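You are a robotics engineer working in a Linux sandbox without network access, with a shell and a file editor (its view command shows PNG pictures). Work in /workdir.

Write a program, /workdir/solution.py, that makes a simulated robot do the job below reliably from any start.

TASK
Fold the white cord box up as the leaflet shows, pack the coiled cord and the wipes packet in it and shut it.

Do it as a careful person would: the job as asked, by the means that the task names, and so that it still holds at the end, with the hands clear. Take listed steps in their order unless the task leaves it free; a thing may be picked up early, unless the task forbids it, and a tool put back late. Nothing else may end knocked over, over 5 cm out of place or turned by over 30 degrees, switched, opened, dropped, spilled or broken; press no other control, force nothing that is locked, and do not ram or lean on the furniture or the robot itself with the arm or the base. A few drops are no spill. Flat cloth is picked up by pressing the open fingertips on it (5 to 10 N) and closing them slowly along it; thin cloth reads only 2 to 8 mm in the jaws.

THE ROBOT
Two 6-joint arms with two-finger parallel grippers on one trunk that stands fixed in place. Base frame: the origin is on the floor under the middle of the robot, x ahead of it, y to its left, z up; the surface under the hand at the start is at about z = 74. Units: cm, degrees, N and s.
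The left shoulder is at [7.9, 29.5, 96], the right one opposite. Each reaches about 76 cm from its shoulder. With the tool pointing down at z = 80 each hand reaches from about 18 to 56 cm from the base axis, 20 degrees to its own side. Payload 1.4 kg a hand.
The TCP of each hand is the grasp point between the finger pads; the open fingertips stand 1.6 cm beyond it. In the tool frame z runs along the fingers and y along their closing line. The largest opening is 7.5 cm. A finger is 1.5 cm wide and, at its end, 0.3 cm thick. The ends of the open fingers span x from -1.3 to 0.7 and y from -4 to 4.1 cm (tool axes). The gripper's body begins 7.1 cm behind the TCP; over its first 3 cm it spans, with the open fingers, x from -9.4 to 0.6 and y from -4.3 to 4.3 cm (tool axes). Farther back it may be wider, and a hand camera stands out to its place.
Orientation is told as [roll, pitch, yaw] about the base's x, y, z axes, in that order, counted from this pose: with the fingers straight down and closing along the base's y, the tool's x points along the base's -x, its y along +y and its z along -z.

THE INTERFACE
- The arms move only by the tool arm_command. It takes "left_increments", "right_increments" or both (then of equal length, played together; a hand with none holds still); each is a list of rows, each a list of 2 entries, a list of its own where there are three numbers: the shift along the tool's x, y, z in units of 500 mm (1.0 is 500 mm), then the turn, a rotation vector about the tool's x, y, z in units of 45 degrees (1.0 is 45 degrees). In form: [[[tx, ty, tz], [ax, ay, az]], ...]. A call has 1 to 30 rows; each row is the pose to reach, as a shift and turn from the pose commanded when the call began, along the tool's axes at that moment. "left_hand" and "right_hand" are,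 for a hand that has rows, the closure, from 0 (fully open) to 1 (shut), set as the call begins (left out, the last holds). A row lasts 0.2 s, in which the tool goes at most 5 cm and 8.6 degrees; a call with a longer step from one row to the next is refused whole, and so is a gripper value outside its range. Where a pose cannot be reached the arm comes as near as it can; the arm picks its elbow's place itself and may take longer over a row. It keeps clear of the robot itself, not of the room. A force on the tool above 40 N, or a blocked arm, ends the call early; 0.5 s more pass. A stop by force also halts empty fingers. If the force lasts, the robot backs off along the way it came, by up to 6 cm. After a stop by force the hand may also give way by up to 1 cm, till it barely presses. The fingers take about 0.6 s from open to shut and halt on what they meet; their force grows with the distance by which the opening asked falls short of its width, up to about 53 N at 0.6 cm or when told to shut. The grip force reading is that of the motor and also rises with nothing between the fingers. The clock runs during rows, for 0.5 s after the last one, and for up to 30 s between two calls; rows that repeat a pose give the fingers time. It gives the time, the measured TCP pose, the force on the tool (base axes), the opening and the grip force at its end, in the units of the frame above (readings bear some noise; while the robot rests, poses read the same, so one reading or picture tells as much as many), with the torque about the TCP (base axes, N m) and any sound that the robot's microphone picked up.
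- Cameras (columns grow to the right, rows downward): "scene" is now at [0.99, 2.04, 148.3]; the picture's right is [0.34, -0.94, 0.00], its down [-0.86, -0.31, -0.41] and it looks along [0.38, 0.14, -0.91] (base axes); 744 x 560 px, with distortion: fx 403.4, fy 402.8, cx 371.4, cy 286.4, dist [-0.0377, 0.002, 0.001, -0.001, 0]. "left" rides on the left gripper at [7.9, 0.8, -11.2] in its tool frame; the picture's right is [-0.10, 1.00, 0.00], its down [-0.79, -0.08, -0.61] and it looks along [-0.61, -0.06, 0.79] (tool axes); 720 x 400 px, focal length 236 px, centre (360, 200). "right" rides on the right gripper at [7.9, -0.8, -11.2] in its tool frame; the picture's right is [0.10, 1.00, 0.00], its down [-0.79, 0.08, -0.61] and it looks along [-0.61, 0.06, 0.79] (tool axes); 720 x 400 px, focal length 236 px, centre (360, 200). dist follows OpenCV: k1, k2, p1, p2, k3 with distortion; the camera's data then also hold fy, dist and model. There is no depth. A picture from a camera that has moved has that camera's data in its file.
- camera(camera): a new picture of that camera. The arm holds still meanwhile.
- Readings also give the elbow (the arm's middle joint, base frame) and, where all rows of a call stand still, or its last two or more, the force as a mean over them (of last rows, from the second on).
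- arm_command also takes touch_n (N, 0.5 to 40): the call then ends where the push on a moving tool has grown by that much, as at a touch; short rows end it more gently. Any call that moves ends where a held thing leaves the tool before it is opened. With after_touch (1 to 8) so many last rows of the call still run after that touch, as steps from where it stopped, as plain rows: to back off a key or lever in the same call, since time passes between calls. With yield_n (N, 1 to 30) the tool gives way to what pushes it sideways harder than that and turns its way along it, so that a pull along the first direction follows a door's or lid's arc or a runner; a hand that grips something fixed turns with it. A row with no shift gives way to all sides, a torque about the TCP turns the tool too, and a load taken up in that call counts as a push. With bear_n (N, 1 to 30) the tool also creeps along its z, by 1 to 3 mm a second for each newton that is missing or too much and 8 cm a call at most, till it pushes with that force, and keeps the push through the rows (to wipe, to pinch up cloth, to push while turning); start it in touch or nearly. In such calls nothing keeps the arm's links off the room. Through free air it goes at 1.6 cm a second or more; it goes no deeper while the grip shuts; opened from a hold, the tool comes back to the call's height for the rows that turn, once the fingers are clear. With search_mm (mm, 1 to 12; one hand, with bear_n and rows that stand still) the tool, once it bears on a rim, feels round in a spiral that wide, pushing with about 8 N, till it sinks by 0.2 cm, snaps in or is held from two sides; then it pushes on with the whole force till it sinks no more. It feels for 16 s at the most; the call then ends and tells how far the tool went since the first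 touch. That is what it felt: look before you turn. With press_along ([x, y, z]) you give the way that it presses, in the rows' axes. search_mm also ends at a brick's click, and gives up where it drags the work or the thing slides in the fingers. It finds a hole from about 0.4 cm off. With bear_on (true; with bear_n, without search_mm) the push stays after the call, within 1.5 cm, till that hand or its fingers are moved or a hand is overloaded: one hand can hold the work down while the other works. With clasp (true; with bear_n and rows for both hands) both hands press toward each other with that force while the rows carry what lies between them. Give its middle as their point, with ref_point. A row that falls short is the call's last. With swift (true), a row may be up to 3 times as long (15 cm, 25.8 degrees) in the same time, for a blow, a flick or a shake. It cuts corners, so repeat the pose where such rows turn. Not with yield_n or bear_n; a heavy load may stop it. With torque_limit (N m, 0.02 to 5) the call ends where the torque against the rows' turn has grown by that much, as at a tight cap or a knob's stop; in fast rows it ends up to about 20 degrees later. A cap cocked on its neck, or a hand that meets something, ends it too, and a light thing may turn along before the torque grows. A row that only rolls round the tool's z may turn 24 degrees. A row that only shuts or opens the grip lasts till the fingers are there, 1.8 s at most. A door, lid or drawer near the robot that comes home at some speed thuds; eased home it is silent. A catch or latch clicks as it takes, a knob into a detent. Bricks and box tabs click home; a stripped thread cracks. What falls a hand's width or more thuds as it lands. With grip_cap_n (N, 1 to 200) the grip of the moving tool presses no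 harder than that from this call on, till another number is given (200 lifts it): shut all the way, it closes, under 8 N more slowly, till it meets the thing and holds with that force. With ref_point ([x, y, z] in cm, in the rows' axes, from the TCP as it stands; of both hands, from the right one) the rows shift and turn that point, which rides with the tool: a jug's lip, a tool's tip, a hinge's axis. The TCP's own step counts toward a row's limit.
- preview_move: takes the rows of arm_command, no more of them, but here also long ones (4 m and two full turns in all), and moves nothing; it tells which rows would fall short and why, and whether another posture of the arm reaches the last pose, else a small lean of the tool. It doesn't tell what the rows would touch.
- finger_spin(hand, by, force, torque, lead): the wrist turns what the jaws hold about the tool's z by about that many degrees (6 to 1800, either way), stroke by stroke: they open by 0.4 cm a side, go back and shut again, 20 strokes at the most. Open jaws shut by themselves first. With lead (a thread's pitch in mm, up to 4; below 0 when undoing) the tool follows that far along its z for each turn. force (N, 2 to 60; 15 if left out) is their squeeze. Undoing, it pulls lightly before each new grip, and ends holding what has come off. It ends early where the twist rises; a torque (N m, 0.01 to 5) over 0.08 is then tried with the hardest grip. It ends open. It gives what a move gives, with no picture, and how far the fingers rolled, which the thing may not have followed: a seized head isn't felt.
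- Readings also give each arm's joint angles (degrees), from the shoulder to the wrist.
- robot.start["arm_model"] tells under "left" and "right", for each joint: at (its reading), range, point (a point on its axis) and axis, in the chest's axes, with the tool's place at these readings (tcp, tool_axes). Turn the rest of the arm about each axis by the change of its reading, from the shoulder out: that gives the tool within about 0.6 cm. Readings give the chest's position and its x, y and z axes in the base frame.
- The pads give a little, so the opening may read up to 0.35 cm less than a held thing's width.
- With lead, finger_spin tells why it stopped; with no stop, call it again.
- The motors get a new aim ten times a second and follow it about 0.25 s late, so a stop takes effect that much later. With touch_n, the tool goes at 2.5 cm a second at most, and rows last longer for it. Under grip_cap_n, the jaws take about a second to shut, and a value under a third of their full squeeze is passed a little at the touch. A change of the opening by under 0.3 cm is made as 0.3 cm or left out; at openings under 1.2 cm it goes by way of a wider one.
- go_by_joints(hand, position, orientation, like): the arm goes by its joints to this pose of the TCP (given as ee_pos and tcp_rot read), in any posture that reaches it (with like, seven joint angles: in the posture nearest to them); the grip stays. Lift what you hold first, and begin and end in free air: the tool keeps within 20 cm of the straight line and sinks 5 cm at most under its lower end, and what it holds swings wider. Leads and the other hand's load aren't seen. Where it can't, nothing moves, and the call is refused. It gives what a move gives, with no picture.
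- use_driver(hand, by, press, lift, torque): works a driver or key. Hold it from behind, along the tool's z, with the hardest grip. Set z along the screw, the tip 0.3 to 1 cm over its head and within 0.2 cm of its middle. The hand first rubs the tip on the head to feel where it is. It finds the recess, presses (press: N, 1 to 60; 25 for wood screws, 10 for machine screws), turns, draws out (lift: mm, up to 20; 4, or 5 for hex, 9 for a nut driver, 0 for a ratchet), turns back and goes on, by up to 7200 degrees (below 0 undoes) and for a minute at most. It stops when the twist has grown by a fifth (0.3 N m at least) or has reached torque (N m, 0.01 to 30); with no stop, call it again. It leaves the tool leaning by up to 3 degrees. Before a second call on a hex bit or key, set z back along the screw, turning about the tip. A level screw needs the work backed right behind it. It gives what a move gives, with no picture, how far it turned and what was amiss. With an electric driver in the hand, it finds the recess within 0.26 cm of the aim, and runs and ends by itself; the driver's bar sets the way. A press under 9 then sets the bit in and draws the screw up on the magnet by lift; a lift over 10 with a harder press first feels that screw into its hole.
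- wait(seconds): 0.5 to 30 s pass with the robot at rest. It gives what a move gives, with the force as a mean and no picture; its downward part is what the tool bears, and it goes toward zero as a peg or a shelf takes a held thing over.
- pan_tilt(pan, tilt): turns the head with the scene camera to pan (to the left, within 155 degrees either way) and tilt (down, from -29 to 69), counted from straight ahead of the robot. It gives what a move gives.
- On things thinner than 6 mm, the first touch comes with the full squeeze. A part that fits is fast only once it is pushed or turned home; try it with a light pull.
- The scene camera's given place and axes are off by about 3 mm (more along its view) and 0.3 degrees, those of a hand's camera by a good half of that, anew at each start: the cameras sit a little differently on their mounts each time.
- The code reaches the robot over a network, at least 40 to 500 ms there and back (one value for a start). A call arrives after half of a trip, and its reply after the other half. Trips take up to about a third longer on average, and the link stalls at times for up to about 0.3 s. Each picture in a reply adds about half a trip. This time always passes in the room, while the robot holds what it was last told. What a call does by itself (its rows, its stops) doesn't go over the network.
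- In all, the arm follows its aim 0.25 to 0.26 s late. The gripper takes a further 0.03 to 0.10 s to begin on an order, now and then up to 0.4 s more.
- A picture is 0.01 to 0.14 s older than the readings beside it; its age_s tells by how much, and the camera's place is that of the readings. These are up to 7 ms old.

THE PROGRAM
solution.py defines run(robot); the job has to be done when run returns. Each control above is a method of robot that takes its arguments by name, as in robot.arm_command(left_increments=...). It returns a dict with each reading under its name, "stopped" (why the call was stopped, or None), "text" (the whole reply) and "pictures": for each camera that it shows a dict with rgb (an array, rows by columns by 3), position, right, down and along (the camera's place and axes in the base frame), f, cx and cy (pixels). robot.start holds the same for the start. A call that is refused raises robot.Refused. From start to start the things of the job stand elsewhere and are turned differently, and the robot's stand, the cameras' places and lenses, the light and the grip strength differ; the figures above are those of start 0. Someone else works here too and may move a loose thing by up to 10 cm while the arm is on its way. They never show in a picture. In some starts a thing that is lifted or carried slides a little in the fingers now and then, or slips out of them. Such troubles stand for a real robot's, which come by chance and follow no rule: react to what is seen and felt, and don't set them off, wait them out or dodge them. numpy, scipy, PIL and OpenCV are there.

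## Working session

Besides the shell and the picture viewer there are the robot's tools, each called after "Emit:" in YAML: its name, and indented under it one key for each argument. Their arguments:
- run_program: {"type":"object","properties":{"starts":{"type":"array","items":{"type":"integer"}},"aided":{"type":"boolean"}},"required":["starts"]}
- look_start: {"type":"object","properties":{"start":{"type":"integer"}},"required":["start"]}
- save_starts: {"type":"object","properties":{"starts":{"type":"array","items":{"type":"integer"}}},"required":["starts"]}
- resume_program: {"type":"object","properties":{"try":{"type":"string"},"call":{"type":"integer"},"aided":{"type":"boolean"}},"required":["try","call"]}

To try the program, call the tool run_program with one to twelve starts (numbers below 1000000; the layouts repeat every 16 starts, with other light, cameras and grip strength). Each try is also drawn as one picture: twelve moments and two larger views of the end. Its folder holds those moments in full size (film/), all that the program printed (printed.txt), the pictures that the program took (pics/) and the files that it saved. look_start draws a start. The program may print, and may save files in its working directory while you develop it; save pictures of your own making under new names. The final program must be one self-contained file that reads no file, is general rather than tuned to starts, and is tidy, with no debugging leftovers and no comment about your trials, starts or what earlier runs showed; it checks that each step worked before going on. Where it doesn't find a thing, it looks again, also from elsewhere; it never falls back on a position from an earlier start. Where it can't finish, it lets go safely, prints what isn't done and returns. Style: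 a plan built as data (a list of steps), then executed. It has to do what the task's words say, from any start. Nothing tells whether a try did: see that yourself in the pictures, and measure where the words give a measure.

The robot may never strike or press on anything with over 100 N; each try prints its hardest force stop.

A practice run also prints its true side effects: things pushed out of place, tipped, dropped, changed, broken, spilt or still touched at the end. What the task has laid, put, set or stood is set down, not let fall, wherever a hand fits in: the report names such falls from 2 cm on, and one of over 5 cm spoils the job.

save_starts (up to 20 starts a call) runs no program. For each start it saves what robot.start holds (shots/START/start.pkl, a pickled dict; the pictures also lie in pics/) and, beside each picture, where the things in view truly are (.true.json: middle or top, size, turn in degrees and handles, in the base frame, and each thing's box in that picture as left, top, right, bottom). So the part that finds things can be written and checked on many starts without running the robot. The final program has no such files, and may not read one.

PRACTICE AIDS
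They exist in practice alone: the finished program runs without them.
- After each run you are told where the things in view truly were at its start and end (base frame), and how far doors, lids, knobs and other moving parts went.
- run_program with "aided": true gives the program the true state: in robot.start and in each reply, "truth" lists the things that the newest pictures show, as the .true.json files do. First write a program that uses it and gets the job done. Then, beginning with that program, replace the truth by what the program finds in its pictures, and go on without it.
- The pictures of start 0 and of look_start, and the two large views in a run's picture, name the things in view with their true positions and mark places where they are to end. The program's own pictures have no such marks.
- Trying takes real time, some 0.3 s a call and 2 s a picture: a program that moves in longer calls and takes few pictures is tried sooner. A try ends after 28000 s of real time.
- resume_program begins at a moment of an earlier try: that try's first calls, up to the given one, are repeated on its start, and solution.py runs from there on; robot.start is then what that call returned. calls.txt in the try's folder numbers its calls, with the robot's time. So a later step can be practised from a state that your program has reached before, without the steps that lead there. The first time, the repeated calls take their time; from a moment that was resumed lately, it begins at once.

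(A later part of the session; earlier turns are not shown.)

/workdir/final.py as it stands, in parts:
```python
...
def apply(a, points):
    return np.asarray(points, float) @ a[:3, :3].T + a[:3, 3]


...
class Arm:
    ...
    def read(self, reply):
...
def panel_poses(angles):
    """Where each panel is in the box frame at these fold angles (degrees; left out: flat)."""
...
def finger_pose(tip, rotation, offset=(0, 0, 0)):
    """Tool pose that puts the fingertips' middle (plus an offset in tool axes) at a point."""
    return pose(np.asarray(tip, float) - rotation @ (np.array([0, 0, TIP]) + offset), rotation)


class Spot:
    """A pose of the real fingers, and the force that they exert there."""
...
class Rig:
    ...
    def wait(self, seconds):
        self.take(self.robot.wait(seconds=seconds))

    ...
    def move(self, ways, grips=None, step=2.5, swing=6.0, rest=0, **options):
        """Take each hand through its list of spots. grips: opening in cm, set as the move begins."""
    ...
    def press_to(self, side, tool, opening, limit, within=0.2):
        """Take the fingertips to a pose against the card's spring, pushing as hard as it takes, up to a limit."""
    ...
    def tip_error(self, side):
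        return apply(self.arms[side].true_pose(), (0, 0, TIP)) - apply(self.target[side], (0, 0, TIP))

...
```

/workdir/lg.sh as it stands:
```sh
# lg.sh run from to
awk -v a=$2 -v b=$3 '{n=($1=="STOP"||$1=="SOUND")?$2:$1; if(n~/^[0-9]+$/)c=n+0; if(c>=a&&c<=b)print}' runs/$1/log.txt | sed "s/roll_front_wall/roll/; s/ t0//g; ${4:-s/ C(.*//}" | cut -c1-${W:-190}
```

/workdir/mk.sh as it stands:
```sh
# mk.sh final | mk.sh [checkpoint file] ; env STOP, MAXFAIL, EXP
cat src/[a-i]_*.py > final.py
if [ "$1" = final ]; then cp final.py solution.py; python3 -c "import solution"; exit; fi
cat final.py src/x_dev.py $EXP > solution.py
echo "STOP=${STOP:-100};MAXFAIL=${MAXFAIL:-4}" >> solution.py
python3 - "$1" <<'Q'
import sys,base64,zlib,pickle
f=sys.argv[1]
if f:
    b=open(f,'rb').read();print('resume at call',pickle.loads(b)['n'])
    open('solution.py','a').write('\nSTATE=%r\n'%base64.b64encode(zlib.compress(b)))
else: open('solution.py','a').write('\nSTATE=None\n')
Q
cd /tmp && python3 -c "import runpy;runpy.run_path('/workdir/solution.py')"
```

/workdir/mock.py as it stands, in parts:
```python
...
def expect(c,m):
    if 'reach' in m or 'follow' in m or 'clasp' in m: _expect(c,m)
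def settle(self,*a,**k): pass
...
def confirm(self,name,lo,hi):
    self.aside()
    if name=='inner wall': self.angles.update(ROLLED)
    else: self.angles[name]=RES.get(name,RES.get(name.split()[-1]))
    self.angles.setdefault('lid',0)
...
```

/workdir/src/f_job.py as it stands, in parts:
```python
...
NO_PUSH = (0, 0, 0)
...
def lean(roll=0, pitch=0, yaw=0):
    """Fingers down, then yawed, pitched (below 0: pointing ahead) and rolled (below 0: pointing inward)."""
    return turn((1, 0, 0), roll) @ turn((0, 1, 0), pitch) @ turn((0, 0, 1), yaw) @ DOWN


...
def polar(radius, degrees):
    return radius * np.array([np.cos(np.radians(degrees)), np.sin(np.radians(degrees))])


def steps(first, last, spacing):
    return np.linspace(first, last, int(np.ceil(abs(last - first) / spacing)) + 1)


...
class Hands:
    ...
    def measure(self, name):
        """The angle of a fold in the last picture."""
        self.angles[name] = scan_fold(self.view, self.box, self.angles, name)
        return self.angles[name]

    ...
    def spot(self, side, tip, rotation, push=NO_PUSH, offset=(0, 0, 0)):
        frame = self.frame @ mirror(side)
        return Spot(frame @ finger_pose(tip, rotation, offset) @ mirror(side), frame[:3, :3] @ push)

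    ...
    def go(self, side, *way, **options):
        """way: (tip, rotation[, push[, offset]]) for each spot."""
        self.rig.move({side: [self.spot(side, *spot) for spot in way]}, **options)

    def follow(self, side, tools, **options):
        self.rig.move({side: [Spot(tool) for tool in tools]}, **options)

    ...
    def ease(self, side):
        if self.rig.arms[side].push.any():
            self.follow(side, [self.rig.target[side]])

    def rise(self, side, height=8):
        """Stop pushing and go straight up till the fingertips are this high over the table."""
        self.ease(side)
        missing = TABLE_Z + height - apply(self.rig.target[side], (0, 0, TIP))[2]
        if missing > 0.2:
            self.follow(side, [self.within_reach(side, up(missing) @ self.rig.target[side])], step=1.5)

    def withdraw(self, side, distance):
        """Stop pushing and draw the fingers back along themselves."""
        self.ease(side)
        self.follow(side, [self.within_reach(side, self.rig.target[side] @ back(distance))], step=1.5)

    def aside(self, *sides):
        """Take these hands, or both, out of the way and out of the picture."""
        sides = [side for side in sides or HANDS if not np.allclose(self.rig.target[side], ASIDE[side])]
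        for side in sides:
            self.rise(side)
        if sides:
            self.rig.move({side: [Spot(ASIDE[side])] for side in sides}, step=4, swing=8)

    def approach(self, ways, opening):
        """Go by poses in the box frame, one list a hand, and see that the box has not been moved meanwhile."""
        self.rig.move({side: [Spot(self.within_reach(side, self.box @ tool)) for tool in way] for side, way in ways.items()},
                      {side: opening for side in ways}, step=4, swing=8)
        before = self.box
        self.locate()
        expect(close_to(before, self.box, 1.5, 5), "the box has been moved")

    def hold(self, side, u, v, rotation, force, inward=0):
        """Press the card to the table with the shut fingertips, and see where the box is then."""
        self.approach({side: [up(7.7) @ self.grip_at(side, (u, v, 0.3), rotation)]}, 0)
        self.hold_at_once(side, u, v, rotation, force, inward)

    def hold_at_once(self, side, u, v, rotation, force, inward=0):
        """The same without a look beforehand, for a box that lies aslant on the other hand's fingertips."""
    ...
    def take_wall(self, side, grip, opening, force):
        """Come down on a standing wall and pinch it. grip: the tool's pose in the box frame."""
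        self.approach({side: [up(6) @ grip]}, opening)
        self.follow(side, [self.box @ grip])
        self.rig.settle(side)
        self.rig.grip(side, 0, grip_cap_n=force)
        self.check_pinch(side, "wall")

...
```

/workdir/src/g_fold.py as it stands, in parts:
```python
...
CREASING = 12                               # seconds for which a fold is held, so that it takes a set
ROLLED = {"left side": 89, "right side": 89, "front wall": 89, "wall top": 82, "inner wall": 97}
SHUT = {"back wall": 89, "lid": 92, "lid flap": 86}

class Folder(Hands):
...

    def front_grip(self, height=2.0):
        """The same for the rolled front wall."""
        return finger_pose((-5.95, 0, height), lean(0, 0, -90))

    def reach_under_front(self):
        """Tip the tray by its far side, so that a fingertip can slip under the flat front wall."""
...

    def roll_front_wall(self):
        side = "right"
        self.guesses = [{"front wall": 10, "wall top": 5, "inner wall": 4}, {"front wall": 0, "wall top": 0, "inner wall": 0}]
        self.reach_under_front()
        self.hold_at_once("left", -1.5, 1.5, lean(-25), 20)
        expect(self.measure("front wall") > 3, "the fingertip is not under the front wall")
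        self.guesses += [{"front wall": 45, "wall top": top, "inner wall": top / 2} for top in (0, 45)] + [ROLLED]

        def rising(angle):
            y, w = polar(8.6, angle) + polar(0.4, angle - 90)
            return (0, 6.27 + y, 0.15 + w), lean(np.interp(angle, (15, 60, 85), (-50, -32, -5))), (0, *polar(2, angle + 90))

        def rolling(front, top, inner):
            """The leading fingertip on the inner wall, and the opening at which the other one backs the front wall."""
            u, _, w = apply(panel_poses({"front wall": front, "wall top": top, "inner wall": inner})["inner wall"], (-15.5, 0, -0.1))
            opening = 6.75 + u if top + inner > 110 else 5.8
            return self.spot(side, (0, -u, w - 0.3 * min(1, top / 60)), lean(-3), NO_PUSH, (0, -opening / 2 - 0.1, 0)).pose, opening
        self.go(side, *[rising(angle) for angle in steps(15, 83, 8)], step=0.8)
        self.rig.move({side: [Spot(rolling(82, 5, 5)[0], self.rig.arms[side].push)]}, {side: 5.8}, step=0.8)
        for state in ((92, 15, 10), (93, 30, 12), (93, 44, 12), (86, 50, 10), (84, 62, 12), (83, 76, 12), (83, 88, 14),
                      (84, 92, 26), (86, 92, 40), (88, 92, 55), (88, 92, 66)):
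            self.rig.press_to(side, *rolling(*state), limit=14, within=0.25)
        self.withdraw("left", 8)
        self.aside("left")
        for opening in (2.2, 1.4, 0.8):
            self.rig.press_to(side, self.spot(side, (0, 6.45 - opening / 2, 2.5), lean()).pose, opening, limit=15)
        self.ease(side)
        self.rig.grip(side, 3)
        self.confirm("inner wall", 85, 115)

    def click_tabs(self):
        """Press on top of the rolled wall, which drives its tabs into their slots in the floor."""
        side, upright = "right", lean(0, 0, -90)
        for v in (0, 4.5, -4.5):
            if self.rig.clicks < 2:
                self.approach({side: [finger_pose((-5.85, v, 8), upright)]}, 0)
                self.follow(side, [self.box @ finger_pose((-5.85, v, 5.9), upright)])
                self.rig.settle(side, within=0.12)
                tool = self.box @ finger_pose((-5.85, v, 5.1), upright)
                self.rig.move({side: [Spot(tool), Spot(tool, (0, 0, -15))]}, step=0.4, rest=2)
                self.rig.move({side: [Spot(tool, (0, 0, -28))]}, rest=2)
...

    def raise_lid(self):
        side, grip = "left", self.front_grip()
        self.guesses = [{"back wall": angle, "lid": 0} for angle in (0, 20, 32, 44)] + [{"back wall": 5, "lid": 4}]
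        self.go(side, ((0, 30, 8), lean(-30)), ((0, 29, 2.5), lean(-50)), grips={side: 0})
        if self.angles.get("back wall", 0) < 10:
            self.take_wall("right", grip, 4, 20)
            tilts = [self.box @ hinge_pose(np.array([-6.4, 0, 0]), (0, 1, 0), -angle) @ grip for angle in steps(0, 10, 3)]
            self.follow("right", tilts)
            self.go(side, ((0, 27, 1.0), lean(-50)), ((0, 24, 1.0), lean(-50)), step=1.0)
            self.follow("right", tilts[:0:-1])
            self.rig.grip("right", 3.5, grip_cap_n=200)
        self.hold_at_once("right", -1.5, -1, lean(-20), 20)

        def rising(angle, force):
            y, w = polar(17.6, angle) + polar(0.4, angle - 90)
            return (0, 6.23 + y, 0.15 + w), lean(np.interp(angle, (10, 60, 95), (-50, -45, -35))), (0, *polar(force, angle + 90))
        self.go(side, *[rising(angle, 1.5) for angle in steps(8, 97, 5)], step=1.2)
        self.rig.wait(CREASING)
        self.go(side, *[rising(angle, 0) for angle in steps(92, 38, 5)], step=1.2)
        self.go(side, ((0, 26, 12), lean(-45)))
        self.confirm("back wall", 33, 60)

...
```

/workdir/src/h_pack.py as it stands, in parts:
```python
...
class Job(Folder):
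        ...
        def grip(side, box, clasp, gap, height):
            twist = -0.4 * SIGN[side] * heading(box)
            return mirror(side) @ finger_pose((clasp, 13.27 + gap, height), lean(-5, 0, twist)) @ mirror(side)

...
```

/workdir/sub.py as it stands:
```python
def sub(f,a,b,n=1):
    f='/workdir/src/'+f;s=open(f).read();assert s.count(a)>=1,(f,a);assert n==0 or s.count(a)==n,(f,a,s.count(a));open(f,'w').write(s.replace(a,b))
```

```bash
cd /workdir && cat > rl.sh <<'E'
W=150 bash lg.sh $1 $2 $3 's/ C(.*//; s/Lb[0-9]* //; s/Rb[0-9]* //; s/ | [0-9.]* -*[0-9.]* 7.*//; s/ p(/p(/; s/ e(/e(/; s/^\([0-9]*\) [a-z_:>0-9]* /\1/'
E
bash rl.sh 062_start4 343 385; cat /tmp/mock.txt
```

```text
343 r(0.1 7.1 9.1)e(0.1 -0.3 0.3)p(-0 -2 0) w5.74 | Ls75 Rs75 Lf108 Rf107 F94 T10 I8
344 r(0.2 7.3 8.9)e(0.2 -0.1 0.1)p(0 -2 -1) w5.76 | Ls74 Rs75 Lf108 Rf107 F95 T10 I8
345 r(0.1 7.3 8.8)e(0.1 -0.1 -0.0)p(-0 -3 -4) w5.74 | Ls74 Rs74 Lf108 Rf107 F95 T10 I8
346 r(0.1 5.9 7.9)e(0.1 -0.3 -0.1)p(-0 -3 -4) w5.74 | Ls73 Rs73 Lf119 Rf120 F97 T23 I13
347 r(0.1 6.1 8.1)e(0.1 -0.0 0.0)p(-0 -2 -4) w5.76 | Ls72 Rs73 Lf120 Rf121 F97 T21 I11
348 r(0.0 5.2 7.0)e(0.0 -0.2 -0.1)p(-0 -2 -4) w5.76 | Ls71 Rs73 Lf125 Rf129 F99 T35 I13
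349 r(0.1 5.6 7.3)e(0.1 -0.5 0.1)p(-0 -2 -4) w5.76 | Ls70 Rs72 Lf123 Rf128 F99 T32 I10
350 r(0.1 5.7 7.3)e(0.1 -0.4 0.1)p(-0 -2 -3) w5.76 | Ls69 Rs72 Lf119 Rf124 F98 T32 I10
351 r(0.0 6.0 7.3)e(0.0 -0.1 0.0)p(-0 -1 -3) w5.76 | Ls69 Rs72 Lf116 Rf121 F98 T32 I10
352 r(-0.1 5.6 6.6)e(-0.1 -0.2 0.2)p(-0 -1 -3) w5.76 | Ls69 Rs72 Lf118 Rf123 F98 T39 I12
353 r(0.1 5.7 6.5)e(0.1 -0.1 0.1)p(-0 -1 -3) w5.76 | Ls69 Rs71 Lf120 Rf124 F98 T41 I12
354 r(-0.1 5.2 6.0)e(-0.1 -0.3 0.5)p(-0 -1 -3) w5.76 | Ls71 Rs71 Lf127 Rf127 F99 T49 I12
355 r(-0.1 5.1 5.8)e(-0.1 -0.3 0.4)p(0 -1 -5) w5.76 | Ls72 Rs72 Lf128 Rf128 F99 T50 I12
356 r(0.1 5.2 5.7)e(0.1 -0.2 0.2)p(0 -1 -7) w5.76 | Ls72 Rs72 Lf130 Rf130 F99 T52 I12
357 r(-0.1 5.1 5.6)e(-0.1 -0.4 0.1)p(0 -1 -9) w5.76 | Ls73 Rs73 Lf131 Rf131 F99 T53 I12
358 r(-0.0 5.3 5.6)e(-0.0 -0.2 0.1)p(1 0 -9) w5.76 | Ls73 Rs73 Lf131 Rf131 F99 T54 I12
359 r(-0.1 5.1 5.4)e(-0.1 -0.3 1.0)p(1 0 -9) w5.76 | Ls74 Rs74 Lf133 Rf133 F99 T55 I12
360 r(-0.1 5.1 5.3)e(-0.1 -0.3 0.8)p(1 -1 -14) w5.76 | Ls74 Rs74 Lf134 Rf134 F99 T55 I13
361 r(-0.1 5.0 5.2)e(-0.1 -0.3 0.8)p(1 -1 -14) w5.76 | Ls75 Rs75 Lf135 Rf135 F99 T56 I13
362 r(-0.1 5.1 5.2)e(-0.1 -0.3 0.8)p(1 -1 -14) w5.76 | Ls75 Rs75 Lf136 Rf136 F99 T57 I13
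363 r(-0.1 5.0 5.1)e(-0.1 -0.3 0.7)p(1 -1 -14) w5.74 | Ls76 Rs76 Lf136 Rf136 F99 T58 I13
364 r(-0.1 4.3 5.1)e(-0.1 -0.4 1.8)p(1 -1 -14) w4.32 | Ls76 Rs76 Lf138 Rf138 F99 T59 I13
365 r(-0.1 4.3 5.0)e(-0.1 -0.4 1.7)p(1 -2 -14) w4.32 | Ls76 Rs76 Lf138 Rf138 F99 T60 I13
366 r(-0.1 4.3 5.0)e(-0.1 -0.4 1.7)p(1 -2 -14) w4.32 | Ls77 Rs77 Lf139 Rf139 F99 T60 I13
367 r(-0.1 4.3 4.9)e(-0.1 -0.4 1.7)p(1 -1 -14) w4.32 | Ls77 Rs77 Lf139 Rf139 F99 T61 I13
368 r(-0.1 4.3 5.0)e(-0.1 -0.4 1.7)p(1 -1 -14) w4.32 | Ls77 Rs77 Lf140 Rf140 F98 T62 I13
369 r(-0.3 4.2 4.6)e(-0.3 -0.6 2.3)p(1 -1 -14) w3.98 | Ls78 Rs78 Lf141 Rf140 F98 T62 I13
370 r(-0.4 4.3 4.5)e(-0.4 -0.5 2.2)p(1 -2 -14) w3.98 | Ls78 Rs78 Lf141 Rf141 F98 T63 I13
371 r(-0.3 4.2 4.6)e(-0.3 -0.6 2.3)p(1 -2 -14) w3.98 | Ls78 Rs78 Lf142 Rf142 F98 T63 I13
372 r(-0.3 4.3 4.6)e(-0.3 -0.6 2.3)p(1 -2 -14) w3.98 | Ls78 Rs79 Lf142 Rf142 F98 T64 I13
373 r(-0.2 4.2 4.6)e(-0.2 -0.6 2.2)p(1 -2 -14) w3.98 | Ls79 Rs79 Lf143 Rf142 F98 T64 I13
374 r(-0.4 4.1 4.3)e(-0.4 -1.1 2.8)p(1 -2 -14) w3.38 | Ls79 Rs79 Lf143 Rf143 F98 T65 I13
375 r(-0.3 3.9 4.4)e(-0.3 -1.2 2.9)p(1 -2 -14) w3.36 | Ls79 Rs79 Lf144 Rf143 F98 T65 I13
376 r(-0.3 3.9 4.5)e(-0.3 -1.2 3.0)p(1 -1 -14) w3.36 | Ls79 Rs80 Lf144 Rf144 F98 T66 I13
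377 r(-0.2 3.8 4.6)e(-0.2 -1.3 3.1)p(1 -1 -14) w3.36 | Ls80 Rs80 Lf145 Rf144 F97 T66 I12
378 r(-0.2 3.9 4.5)e(-0.2 -1.3 3.0)p(1 -1 -14) w3.38 | Ls80 Rs80 Lf145 Rf145 F97 T67 I12
379 r(-0.4 4.2 4.1)e(-0.4 -1.2 3.0)p(1 -1 -14) w3.12 | Ls80 Rs80 Lf145 Rf145 F97 T68 I11
380 r(-0.5 4.1 4.2)e(-0.5 -1.3 3.1)p(1 -1 -14) w3.12 | Ls80 Rs80 Lf146 Rf145 F97 T68 I11
381 r(-0.4 4.1 4.2)e(-0.4 -1.3 3.1)p(1 -1 -14) w3.12 | Ls80 Rs80 Lf146 Rf146 F97 T68 I11
382 r(-0.4 4.1 4.2)e(-0.4 -1.3 3.1)p(1 -1 -14) w3.12 | Ls80 Rs80 Lf146 Rf146 F97 T69 I11
383 r(-0.4 4.1 4.2)e(-0.4 -1.3 3.1)p(1 -1 -14) w3.08 | Ls80 Rs80 Lf146 Rf146 F97 T69 I11
384 l(-1.5 1.1 0.1)e(-0.1 0.4 -0.2)p(0 0 0) w0.00 | Ls80 Rs80 Lf146 Rf146 F97 T69 I11
## Could not roll the front wall over the ears: a move was cut short: left hand out of reach, approached as far as the arm can: row 5 (row 5: the arm 
385 l(-2.8 5.1 5.0)e(-1.3 1.1 -1.5)p(0 0 0) w0.00 | Ls80 Rs80 Lf147 Rf147 F97 T69 I11
0 354 3014 5s c->[37 42] w->[ 53 -18] carry->[35  6] 35 carry->[33  0] 0 c->[36  4] w->[28  3]
1 346 2868 3s c->[47 42] w->[ 53 -27] carry->[33  0] 0 c->[36  4] w->[28  3]
2 346 2876 3s c->[47 42] w->[ 53 -18] carry->[33  0] -0 c->[36  4] w->[28  3]
3 346 2845 3s c->[47 42] w->[ 53 -20] carry->[33  0] 0 c->[36  4] w->[28  3]
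4 346 2860 3s c->[47 42] w->[ 53 -20] carry->[33  0] -0 c->[36  4] w->[28  3]
5 346 2852 3s c->[47 42] w->[ 53 -19] carry->[33  0] 0 c->[36  4] w->[28  3]
6 346 2895 3s c->[47 42] w->[ 54 -22] carry->[34  0] 0 c->[40  7] w->[32  6]
7 346 2852 3s c->[47 42] w->[ 53 -20] carry->[33  0] 0 c->[36  4] w->[28  3]
8 346 2869 3s c->[47 42] w->[ 52 -16] carry->[33  1] -0 c->[36  4] w->[28  3]
9 346 2879 3s c->[47 42] w->[ 52 -16] carry->[33  1] -0 c->[36  4] w->[28  3]
10 346 2864 3s c->[47 42] w->[ 54 -26] carry->[33  0] -0 c->[36  4] w->[28  3]
11 346 2853 3s c->[47 42] w->[ 53 -22] carry->[33  0] 0 c->[36  4] w->[28  3]
12 346 2848 3s c->[47 42] w->[ 53 -21] carry->[33  0] -0 c->[36  4] w->[28  3]
13 338 2743 3s c->[47 42] w->[ 53 -22] c->[36  4] w->[28  3]
14 346 2851 3s c->[47 42] w->[ 53 -18] carry->[33  0] -0 c->[36  4] w->[28  3]
15 346 2847 3s c->[47 42] w->[ 53 -22] carry->[33  0] -0 c->[36  4] w->[28  3]
```

```bash
cd /workdir && cat > /tmp/p.py <<'E'
from sub import sub
sub('g_fold.py',"""        for state in ((92, 15, 10), (93, 30, 12), (93, 44, 12), (86, 50, 10), (84, 62, 12), (83, 76, 12), (83, 88, 14),
                      (84, 92, 26), (86, 92, 40), (88, 92, 55), (88, 92, 66)):
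            self.rig.press_to(side, *rolling(*state), limit=14, within=0.25)
""","""        for state in ((92, 15, 10), (93, 30, 12), (94, 44, 12), (94, 58, 12), (86, 72, 12), (76, 84, 12), (66, 94, 12), (56, 104, 12)):
            self.rig.press_to(side, *rolling(*state), limit=8, within=0.3)
        self.rig.wait(CREASING)
        self.follow(side, [rolling(*state)[0] for state in ((58, 85, 8), (62, 62, 3), (72, 58, 3), (81, 58, 3))], step=0.6)
        for state in ((83, 66, 8), (83, 78, 12), (84, 90, 14), (85, 92, 26), (86, 92, 40), (88, 92, 55), (88, 92, 66)):
            self.rig.press_to(side, *rolling(*state), limit=14, within=0.25)
""")
sub('g_fold.py',"opening = 6.75 + u if top + inner > 110 else 5.8","opening = 6.75 + u if inner > 20 else 5.8")
E
python3 /tmp/p.py; STOP=13 MAXFAIL=1 bash mk.sh runs/058_start4/ck_11.pkl
```

```text
resume at call 324
```

Emit:
resume_program:
  try: "058_start4"
  call: 324
  aided: true

```text
start 4: the program ran to its end; ended at 674 s after 103 calls; force stops 0; side effects: none; picture: runs/063_start4/film.png
truly, at the start (base frame, cm): white cord box middle [37.6, 4.7, 74.1], turned -91.0 degrees; coiled cord middle [48.0, 26.0, 74.8], turned 103.0 degrees; white cord box inside top [37.8, 4.7, 74.3], turned -91.0 degrees; wipes packet middle [33.4, -21.0, 74.8], turned 142.0 degrees; white cord box right front ear middle [28.6, -6.0, 74.1], turned to -0.0 degrees (shut 90.0, open 0.0); white cord box right side middle [37.5, -6.1, 74.1], turned to -0.0 degrees (shut 90.0, open 0.0); white cord box right back ear middle [46.0, -6.1, 74.1], turned to 0.0 degrees (shut 90.0, open 0.0); white cord box front wall middle [29.0, 4.8, 74.1], turned to -0.0 degrees (shut 90.0, open 0.0); white cord box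 left front ear middle [28.9, 15.5, 74.1], turned to -0.0 degrees (shut 90.0, open 0.0); white cord box wall top middle [26.3, 4.8, 74.1], turned to -0.0 degrees (shut 90.0, open 0.0); white cord box inner wall middle [23.6, 4.8, 74.1], turned to 0.0 degrees (shut 90.0, open 0.0); white cord box left side middle [37.7, 15.5, 74.1], turned to -0.0 degrees (shut 90.0, open 0.0); white cord box back wall middle [46.2, 4.6, 74.1], turned to -0.0 degrees (shut 90.0, open 0.0); white cord box right lid wing middle [54.5, -5.2, 74.1], turned to 0.0 degrees (shut 90.0, open 0.0); white cord box left back ear middle [46.3, 15.3, 74.1], turned to 0.0 degrees (shut 90.0, open 0.0); white cord box lid middle [54.3, 4.5, 74.1], turned to -0.0 degrees (shut 90.0, open 0.0)
truly, at the end (base frame, cm): white cord box middle [31.2, -0.2, 74.2], turned -4.0 degrees; coiled cord middle [46.8, 41.1, 74.8], turned 74.0 degrees; white cord box inside top [31.2, -0.1, 74.3], turned -4.0 degrees; wipes packet middle [52.3, -21.9, 74.8], turned 180.0 degrees; orange patch cord middle [34.3, -41.0, 74.2]; white cord box lid flap middle [32.8, 24.1, 74.2], turned to 0.4 degrees (shut 90.0, open 0.0); blue patch cord middle [33.9, -50.4, 74.2]; orange plug middle [47.9, -38.6, 74.5], turned -90.0 degrees; white cord box lid middle [32.3, 16.5, 74.1], turned to 0.0 degrees (shut 90.0, open 0.0); white cord box left lid wing middle [22.7, 17.4, 74.2], turned to 1.1 degrees (shut 90.0, open 0.0); orange plug middle [47.9, -43.4, 74.5], turned -90.0 degrees; blue plug middle [47.5, -48.0, 74.5], turned -90.0 degrees; white cord box right lid wing middle [42.0, 16.1, 74.2], turned to 0.8 degrees (shut 90.0, open 0.0); blue plug middle [47.5, -52.8, 74.5], turned -90.0 degrees; white cord box wall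 top middle [30.8, -6.2, 78.9], turned to 82.7 degrees (shut 90.0, open 0.0); white cord box front wall middle [30.8, -6.5, 76.5], turned to 89.4 degrees (shut 90.0, open 0.0)
truly, parts that move: white cord box right front ear turns from 90 (shut) to 0 (open) degrees: -0 at the start, -0 to 140.1 on the way, 89.6 at the end; white cord box right side turns from 90 (shut) to 0 (open) degrees: -0 at the start, -0 to 91.7 on the way, 88.8 at the end; white cord box right back ear turns from 90 (shut) to 0 (open) degrees: 0 at the start, 0 to 90.9 on the way, 85.9 at the end; white cord box front wall turns from 90 (shut) to 0 (open) degrees: -0 at the start, -0 to 103.5 on the way, 89.4 at the end; white cord box left front ear turns from 90 (shut) to 0 (open) degrees: -0 at the start, -0 to 138.6 on the way, 89.6 at the end; white cord box wall top turns from 90 (shut) to 0 (open) degrees: -0 at the start, -0 to 97.4 on the way, 82.7 at the end; white cord box inner wall turns from 90 (shut) to 0 (open) degrees: 0 at the start, 0 to 100.8 on the way, 96.4 at the end; white cord box left side turns from 90 (shut) to 0 (open) degrees: -0 at the start, -0 to 91.8 on the way, 88.8 at the end
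calls 427 F89 T83 | 31.2 -0.2 74.2 y86.4 t0 C(46.8 41.1 74.8 y74 t0) W(52.3 -21.9 74.8 y180 t0) [(423, 'click, click')]
```

```bash
cd /workdir && bash rl.sh 063_start4 346 430 | cut -c1-110
```

```text
346 r(0.1 5.8 8.1)e(0.1 -0.3 0.1)p(-0 -2 -2) w5.74 | Ls72 Rs73 Lf125 Rf128 F98 T19 I13
347 r(0.1 6.0 8.0)e(0.1 -0.1 -0.0)p(-0 -2 -3) w5.76 | Ls71 Rs73 Lf125 Rf129 F99 T19 I13
348 r(0.0 5.0 7.1)e(0.0 -0.2 0.0)p(-0 -2 -3) w5.74 | Ls69 Rs72 Lf134 Rf140 F102 T31 I13
349 r(0.0 4.4 6.2)e(0.0 -0.3 0.2)p(-0 -2 -3) w5.76 | Ls68 Rs70 Lf137 Rf140 F103 T44 I13
350 r(0.1 4.5 6.0)e(0.1 -0.3 -0.1)p(-0 -2 -4) w5.76 | Ls67 Rs69 Lf137 Rf139 F103 T46 I13
351 r(0.2 4.4 5.9)e(0.2 -0.8 0.3)p(-0 -2 -4) w5.76 | Ls68 Rs68 Lf138 Rf138 F104 T47 I13
352 r(0.1 4.5 5.8)e(0.1 -0.7 0.2)p(-0 -1 -6) w5.76 | Ls68 Rs68 Lf138 Rf138 F103 T48 I13
353 r(0.1 4.6 5.8)e(0.1 -0.6 0.2)p(-0 0 -6) w5.76 | Ls68 Rs68 Lf138 Rf138 F103 T48 I13
354 r(0.0 4.7 5.7)e(0.0 -0.6 0.1)p(0 1 -7) w5.80 | Ls68 Rs68 Lf139 Rf138 F103 T49 I13
355 r(-0.0 4.9 5.7)e(-0.0 -0.3 0.2)p(0 2 -8) w5.78 | Ls68 Rs68 Lf138 Rf138 F102 T50 I12
356 r(0.1 5.3 5.6)e(0.1 -0.7 0.3)p(0 2 -8) w5.80 | Ls69 Rs69 Lf136 Rf136 F101 T51 I12
357 r(-0.0 5.6 5.3)e(-0.0 -0.4 0.0)p(1 3 -7) w5.80 | Ls72 Rs72 Lf138 Rf137 F100 T56 I12
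358 r(0.0 5.6 5.4)e(0.0 -0.4 0.1)p(1 4 -7) w5.80 | Ls72 Rs72 Lf138 Rf137 F100 T56 I12
359 r(0.1 5.9 5.5)e(0.1 -0.1 0.2)p(1 3 -7) w5.80 | Ls72 Rs72 Lf132 Rf131 F96 T59 I12
360 r(0.1 6.6 5.5)e(0.1 -0.2 0.5)p(1 3 -7) w5.80 | Ls73 Rs74 Lf122 Rf121 F87 T68 I12
361 r(-0.0 6.2 5.1)e(-0.0 -0.6 0.1)p(0 2 -8) w5.80 | Ls78 Rs79 Lf131 Rf130 F92 T70 I12
362 r(-0.0 6.2 5.1)e(-0.0 -0.6 0.1)p(1 3 -7) w5.80 | Ls78 Rs79 Lf131 Rf130 F92 T70 I12
363 r(-0.0 6.3 5.1)e(-0.0 -0.5 0.1)p(1 4 -7) w5.80 | Ls79 Rs79 Lf131 Rf130 F92 T70 I12
364 r(-0.0 6.3 5.1)e(-0.0 -0.5 0.1)p(1 4 -7) w5.80 | Ls79 Rs79 Lf131 Rf129 F91 T70 I11
365 r(0.0 7.4 5.1)e(0.0 -0.1 0.5)p(1 4 -7) w5.80 | Ls80 Rs81 Lf117 Rf114 F77 T83 I10
366 r(-0.1 7.3 4.8)e(-0.1 -0.2 0.1)p(1 3 -8) w5.78 | Ls86 Rs87 Lf117 Rf112 F75 T91 I10
368 r(-0.2 7.1 7.3)e(-0.2 0.5 -0.0)p(0 0 0) w5.76 | Ls76 Rs76 Lf92 Rf89 F78 T61 I2
369 r(-0.1 6.3 6.9)e(-0.1 0.4 0.4)p(0 0 0) w5.76 | Ls77 Rs77 Lf98 Rf97 F83 T66 I3
370 r(-0.2 5.7 6.4)e(-0.2 -0.2 -0.1)p(0 -1 -3) w5.76 | Ls79 Rs79 Lf105 Rf105 F88 T67 I3
371 r(0.1 5.9 6.5)e(0.1 0.0 0.0)p(1 -0 -2) w5.76 | Ls79 Rs79 Lf105 Rf104 F87 T67 I3
372 r(-0.1 5.2 5.7)e(-0.1 -0.3 0.3)p(1 -0 -2) w5.76 | Ls82 Rs82 Lf112 Rf111 F91 T71 I5
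373 r(0.1 5.2 5.5)e(0.1 -0.2 0.2)p(1 -0 -0) w5.76 | Ls83 Rs83 Lf114 Rf113 F92 T72 I5
374 r(0.0 5.3 5.4)e(0.0 -0.2 0.0)p(1 0 -2) w5.76 | Ls84 Rs84 Lf114 Rf113 F92 T74 I6
375 r(-0.1 5.1 5.1)e(-0.1 -0.2 0.9)p(1 0 -2) w5.76 | Ls85 Rs85 Lf115 Rf114 F92 T75 I8
376 r(-0.1 5.1 4.3)e(-0.1 -0.2 0.2)p(1 -1 -5) w5.76 | Ls91 Rs91 Lf115 Rf114 F92 T84 I10
377 r(-0.1 5.1 4.3)e(-0.1 -0.2 0.1)p(1 -1 -8) w5.76 | Ls91 Rs91 Lf115 Rf114 F92 T85 I10
378 r(-0.0 4.5 4.2)e(-0.0 -0.1 1.0)p(1 -1 -8) w4.32 | Ls92 Rs92 Lf113 Rf111 F90 T88 I11
379 r(-0.1 4.5 4.1)e(-0.1 -0.2 0.9)p(1 -2 -14) w4.32 | Ls92 Rs92 Lf112 Rf111 F90 T88 I12
380 r(-0.1 4.5 4.1)e(-0.1 -0.2 0.9)p(1 -2 -14) w4.32 | Ls92 Rs92 Lf112 Rf111 F90 T87 I12
381 r(-0.1 4.5 4.1)e(-0.1 -0.2 0.8)p(1 -2 -14) w4.32 | Ls92 Rs92 Lf112 Rf111 F90 T87 I13
382 r(-0.1 4.5 4.0)e(-0.1 -0.2 0.8)p(1 -2 -14) w4.32 | Ls92 Rs92 Lf112 Rf110 F90 T86 I14
383 r(-0.1 4.4 3.9)e(-0.1 -0.5 1.6)p(1 -2 -14) w4.00 | Ls92 Rs92 Lf111 Rf110 F90 T86 I14
384 r(-0.1 4.4 3.9)e(-0.1 -0.5 1.6)p(1 -2 -14) w4.00 | Ls92 Rs92 Lf111 Rf110 F90 T85 I15
385 r(-0.2 4.3 3.9)e(-0.2 -0.6 1.6)p(1 -2 -14) w4.00 | Ls92 Rs92 Lf110 Rf110 F90 T85 I16
386 r(-0.2 4.3 3.9)e(-0.2 -0.6 1.5)p(1 -2 -14) w4.00 | Ls92 Rs92 Lf110 Rf110 F90 T84 I17
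387 r(-0.1 4.3 3.9)e(-0.1 -0.6 1.5)p(1 -1 -14) w4.00 | Ls92 Rs92 Lf110 Rf110 F90 T84 I18
388 r(-0.2 4.5 3.6)e(-0.2 -0.7 2.1)p(1 -1 -14) w3.76 | Ls92 Rs92 Lf109 Rf109 F90 T83 I20
389 r(-0.2 4.5 3.6)e(-0.2 -0.6 2.1)p(1 -2 -14) w3.72 | Ls92 Rs92 Lf109 Rf108 F90 T82 I22
390 r(-0.2 4.5 3.6)e(-0.2 -0.6 2.1)p(1 -2 -14) w3.72 | Ls92 Rs92 Lf108 Rf108 F90 T81 I24
391 r(-0.2 4.4 3.6)e(-0.2 -0.8 2.1)p(1 -2 -14) w3.68 | Ls92 Rs92 Lf108 Rf107 F90 T80 I26
392 r(-0.1 4.5 3.5)e(-0.1 -0.7 2.0)p(1 -2 -14) w3.68 | Ls92 Rs92 Lf107 Rf107 F90 T78 I30
393 r(0.1 5.0 0.1)e(0.1 -0.5 -1.1)p(1 -2 -14) w2.80 | Ls90 Rs90 Lf90 Rf90 F89 T97 I60
394 r(-0.0 5.1 0.3)e(-0.0 -0.4 -0.8)p(1 0 -9) w2.84 | Ls90 Rs90 Lf90 Rf90 F89 T97 I60
395 r(0.3 5.2 0.7)e(0.3 -0.3 -0.4)p(1 2 -4) w2.84 | Ls90 Rs90 Lf90 Rf90 F89 T96 I59
396 r(0.4 5.2 1.5)e(0.4 -0.3 0.3)p(1 3 -1) w2.84 | Ls90 Rs90 Lf90 Rf90 F88 T95 I57
397 r(0.2 5.4 1.3)e(0.2 -0.1 0.1)p(0 3 -1) w2.84 | Ls90 Rs90 Lf90 Rf90 F88 T96 I59
398 l(-1.5 0.9 0.3)e(-0.1 0.3 0.0)p(0 0 0) w0.00 | Ls90 Rs90 Lf90 Rf90 F89 T97 I59
399 l(-1.0 3.9 7.6)e(0.4 -0.1 0.0)p(0 0 0) w0.00 | Ls90 Rs90 Lf90 Rf90 F88 T96 I57
400 l(-1.3 4.1 7.8)e(0.1 0.0 -0.2)p(0 0 0) w0.00 | Ls90 Rs90 Lf90 Rf90 F88 T96 I57
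401 l(-3.4 34.9 24.3)e(0.7 -0.2 -0.0)p(0 0 0) w0.00 | Ls89 Rs89 Lf90 Rf90 F89 T92 I65
 STOP 402 stopped in row 3 (right hand): the held thing left the tool; the commanded pose is now the measured 
402 r(-0.2 7.1 2.4)e(-0.2 1.7 -0.1)p(0 3 -1) w2.22 | Ls88 Rs88 Lf90 Rf90 F88 T78 I82
403 l(-4.0 35.2 24.3)e(0.1 0.2 -0.0)p(0 0 0) w0.00 r(-0.1 7.1 2.6) e(-0.1 1.7 0.1) p(0 3 -1) w2.22 | Ls88 Rs88
404 r(-0.3 5.9 2.1)e(-0.3 0.6 -0.4)p(-0 0 -2) w2.20 | Ls88 Rs88 Lf90 Rf90 F88 T79 I81
405 r(0.0 5.3 2.3)e(0.0 -0.1 -0.2)p(0 -0 -0) w2.22 | Ls88 Rs88 Lf90 Rf90 F88 T80 I79
 STOP 406 stopped in row 1 (right hand): the held thing left the tool; the commanded pose is now the measured 
406 r(0.0 5.5 2.5)e(0.0 -0.3 -0.0)p(0 -0 -0) w1.36 | Ls89 Rs89 Lf90 Rf90 F90 T78 I101
407 l(-4.1 35.3 24.3)e(0.1 0.2 -0.0)p(0 0 0) w0.00 r(0.0 5.5 2.5) e(0.0 -0.3 0.0) p(0 -0 -0) w1.36 | Ls89 Rs89
408 r(0.0 5.6 2.5)e(0.0 -0.1 0.0)p(0 -0 -0) w1.36 | Ls89 Rs89 Lf90 Rf90 F90 T79 I100
409 r(0.2 5.7 2.5)e(0.2 -0.3 -0.0)p(0 -0 -0) w0.92 | Ls89 Rs89 Lf90 Rf90 F90 T80 I101
410 r(0.2 6.1 2.5)e(0.2 0.0 -0.0)p(-0 -0 -0) w0.92 | Ls89 Rs89 Lf90 Rf90 F90 T80 I101
411 r(-0.1 6.0 2.5)e(-0.1 -0.0 -0.0)p(-0 -0 -2) w0.92 | Ls89 Rs89 Lf90 Rf90 F90 T80 I100
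412 r(-0.1 6.1 2.5)e(-0.1 0.0 -0.0)p(0 0 0) w0.92 | Ls89 Rs89 Lf90 Rf90 F90 T80 I100
413 r(-0.1 6.1 2.5)e(-0.1 0.1 0.0)p(0 0 0) w3.04 | Ls89 Rs89 Lf90 Rf90 F90 T80 I99
414 r(0.4 5.8 7.9)e(0.4 -0.3 -0.1)p(0 0 0) w3.04 | Ls89 Rs89 Lf90 Rf90 F90 T80 I99
415 r(0.5 34.9 24.1)e(0.4 0.1 -0.2)p(0 0 0) w3.04 | F90 T80
416 LOC 31.8 -0.5 y86.2 Ls88 Rs88 Lf86 Rf84 F90 T82 I97 || F90 T80
==== end 11 True F90 T80
==== step 12 click the tabs home call 416 t 197
417 r(-0.1 6.1 8.0)e(-0.1 0.2 -0.0)p(0 0 0) w0.00 | Ls89 Rs89 Lf90 Rf90 F90 T80 I99
418 LOC 31.8 -0.5 y86.2 Ls88 Rs88 Lf86 Rf84 F90 T82 I97 || Ls89 Rs89 Lf90 Rf90 Lb91 Rb86 F90 T80 I99
419 r(-0.2 5.9 6.1)e(-0.2 0.1 0.2)p(0 0 0) w0.00 | Ls89 Rs89 Lf90 Rf90 F90 T80 I99
420 r(0.1 5.6 5.7)e(0.1 -0.2 -0.2)p(0 0 0) w0.00 | Ls89 Rs89 Lf90 Rf90 F90 T80 I99
421 r(0.0 6.1 5.7)e(0.0 0.2 -0.2)p(0 0 0) w0.00 | Ls89 Rs89 Lf90 Rf90 F90 T80 I99
422 r(-0.1 5.9 5.9)e(-0.1 0.1 0.0)p(0 0 0) w0.00 | Ls89 Rs89 Lf90 Rf90 F90 T80 I99
 SOUND 423 heard: click, click
423 r(-0.0 6.0 4.8)e(-0.0 0.1 -0.3)p(0 0 -15) w0.00 | Ls89 Rs89 Lf90 Rf90 F90 T80 I98
424 r(-0.4 6.2 4.5)e(-0.4 0.3 -0.6)p(0 0 -28) w0.00 | Ls89 Rs89 Lf90 Rf90 F90 T82 I97
425 r(-0.1 5.9 5.0)e(-0.1 0.0 -0.1)p(0 0 0) w0.00 | Ls89 Rs89 Lf90 Rf90 F90 T83 I96
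426 r(0.5 5.3 8.3)e(0.5 -0.5 0.3)p(0 0 0) w0.00 | Ls89 Rs89 Lf90 Rf90 F89 T83 I96
427 r(1.2 34.4 24.3)e(0.7 -0.2 -0.1)p(0 0 0) w0.00 | F89 T83
==== end 12 True F89 T83
==== step 13 raise the back wall and the lid call 427 t 215
## calls 427 F89 T83
```

```bash
cd /workdir && python3 - <<'E'
s=open('src/g_fold.py').read()
a=s.index('    def roll_front_wall');b=s.index('    def raise_lid')
new='''    def roll_front_wall(self):
        side = "right"
        self.guesses = [dict(zip(ROLL, angles)) for angles in ((0, 0, 0), (10, 5, 4), (50, 0, 0), (56, 30, 2), (56, 58, 2))] + [ROLLED]

        def rising(angle):
            y, w = polar(8.6, angle) + polar(0.4, angle - 90)
            return (0, 6.27 + y, 0.15 + w), lean(np.interp(angle, (15, 60, 85), (-50, -32, -5))), (0, *polar(2, angle + 90))

        def rolling(*angles):
            """The leading fingertip on the inner wall, and an opening at which the other one clears the front wall."""
            u, _, w = apply(panel_poses(dict(zip(ROLL, angles)))["inner wall"], (-15.5, 0, -0.1))
            opening = 6.75 + u if angles[2] > 35 else 5.8
            return self.spot(side, (0, -u, w - 0.3 * min(1, angles[2] / 12)), lean(-3), NO_PUSH, (0, -opening / 2 - 0.1, 0)).pose, opening

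        def press(limit, *states):
            for state in states:
                self.rig.press_to(side, *rolling(*state), limit=limit, within=0.3)
        if self.angles.get("inner wall", 0) > 70:
            return
        if self.angles.get("front wall", 0) < 25:
            self.reach_under_front()
            self.hold_at_once("left", -1.5, 1.5, lean(-30), 20)
            expect(self.measure("front wall") > 3, "the fingertip is not under the front wall")
            self.go(side, *[rising(angle) for angle in steps(15, 83, 8)], step=0.8)
            self.rig.move({side: [Spot(rolling(82, 5, 5)[0], self.rig.arms[side].push)]}, {side: 5.8}, step=0.8)
            press(10, (92, 15, 10), (93, 30, 12))
        else:
            self.hold("left", -1.5, 1.5, lean(-30), 20)
            self.go(side, ((0, 17, 12), lean(-3)), ((0, 17, 7.3), lean(-3)), grips={side: 5.8})
        press(10, (94, 44, 12), (94, 58, 12))
        # The wall pushes the ears in and wedges between them. Drawing it out frees them, and creases its top.
        for _ in range(3):
            press(10, (86, 72, 12), (76, 84, 12), (66, 94, 12), (56, 104, 12))
            self.rig.wait(CREASING)
            self.follow(side, [rolling(*state)[0] for state in ((58, 85, 8), (62, 58, 3), (72, 56, 3), (80, 56, 3))], step=0.6)
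            press(20, (81, 66, 8), (80, 80, 12), (81, 92, 14), (83, 92, 24), (85, 92, 32))
            self.rig.wait(4)
            if self.rig.tip_error(side)[2] < 0.8:
                break
        expect(self.rig.tip_error(side)[2] < 0.8, "the inner wall does not go down")
        self.ease(side)
        press(12, (86, 92, 45), (88, 92, 56), (88, 92, 66))
        self.ease(side)
        self.withdraw("left", 8)
        self.aside("left")
        for opening in (2.2, 1.4, 0.8):
            self.rig.press_to(side, self.spot(side, (0, 6.45 - opening / 2, 2.5), lean()).pose, opening, limit=10)
        self.ease(side)
        self.rig.grip(side, 3)
        self.confirm("inner wall", 85, 115)

    def click_tabs(self):
        """Press on top of the rolled wall, which drives its tabs into their slots in the floor."""
        side, upright = "right", lean(0, 0, -90)
        for v in (0, 4.5, -4.5):
            if self.rig.clicks >= 2:
                break
            if v:
                self.take_wall(side, self.front_grip(2.5, v), 4, 20)
                self.rig.grip(side, 3, grip_cap_n=200)
                self.rise(side)
            self.approach({side: [finger_pose((-5.9, v, 8), upright)]}, 0)
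            self.follow(side, [self.box @ finger_pose((-5.9, v, 5.9), upright)])
            self.rig.settle(side, within=0.15)
            tool = self.box @ finger_pose((-5.9, v, 5.1), upright)
            self.rig.move({side: [Spot(tool), Spot(tool, (0, 0, -15))]}, step=0.4, rest=2)
            if self.rig.clicks < 2:
                self.rig.move({side: [Spot(tool, (0, 0, -27))]}, rest=5)
            self.rise(side)
        expect(self.rig.clicks >= 2, "the tabs have not clicked")
        self.confirm("inner wall", 85, 115)

'''
s=s[:a]+new+s[b:]
s=s.replace('SHUT = {','ROLL = ("front wall", "wall top", "inner wall")\nSHUT = {')
s=s.replace('''    def front_grip(self, height=2.0):
        """The same for the rolled front wall."""
        return finger_pose((-5.95, 0, height), lean(0, 0, -90))''','''    def front_grip(self, height=2.0, v=0):
        """The same for the rolled front wall."""
        return finger_pose((-5.95, v, height), lean(0, 0, -90))''')
open('src/g_fold.py','w').write(s)
E
MAXFAIL=3 bash mk.sh; python3 mock.py 4 6
```

```text
4 364 2914 3s c->[47 42] w->[ 53 -20] carry->[33  0] -0 c->[36  4] w->[28  3]
6 364 2949 3s c->[47 42] w->[ 54 -22] carry->[34  0] 0 c->[40  7] w->[32  6]
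```

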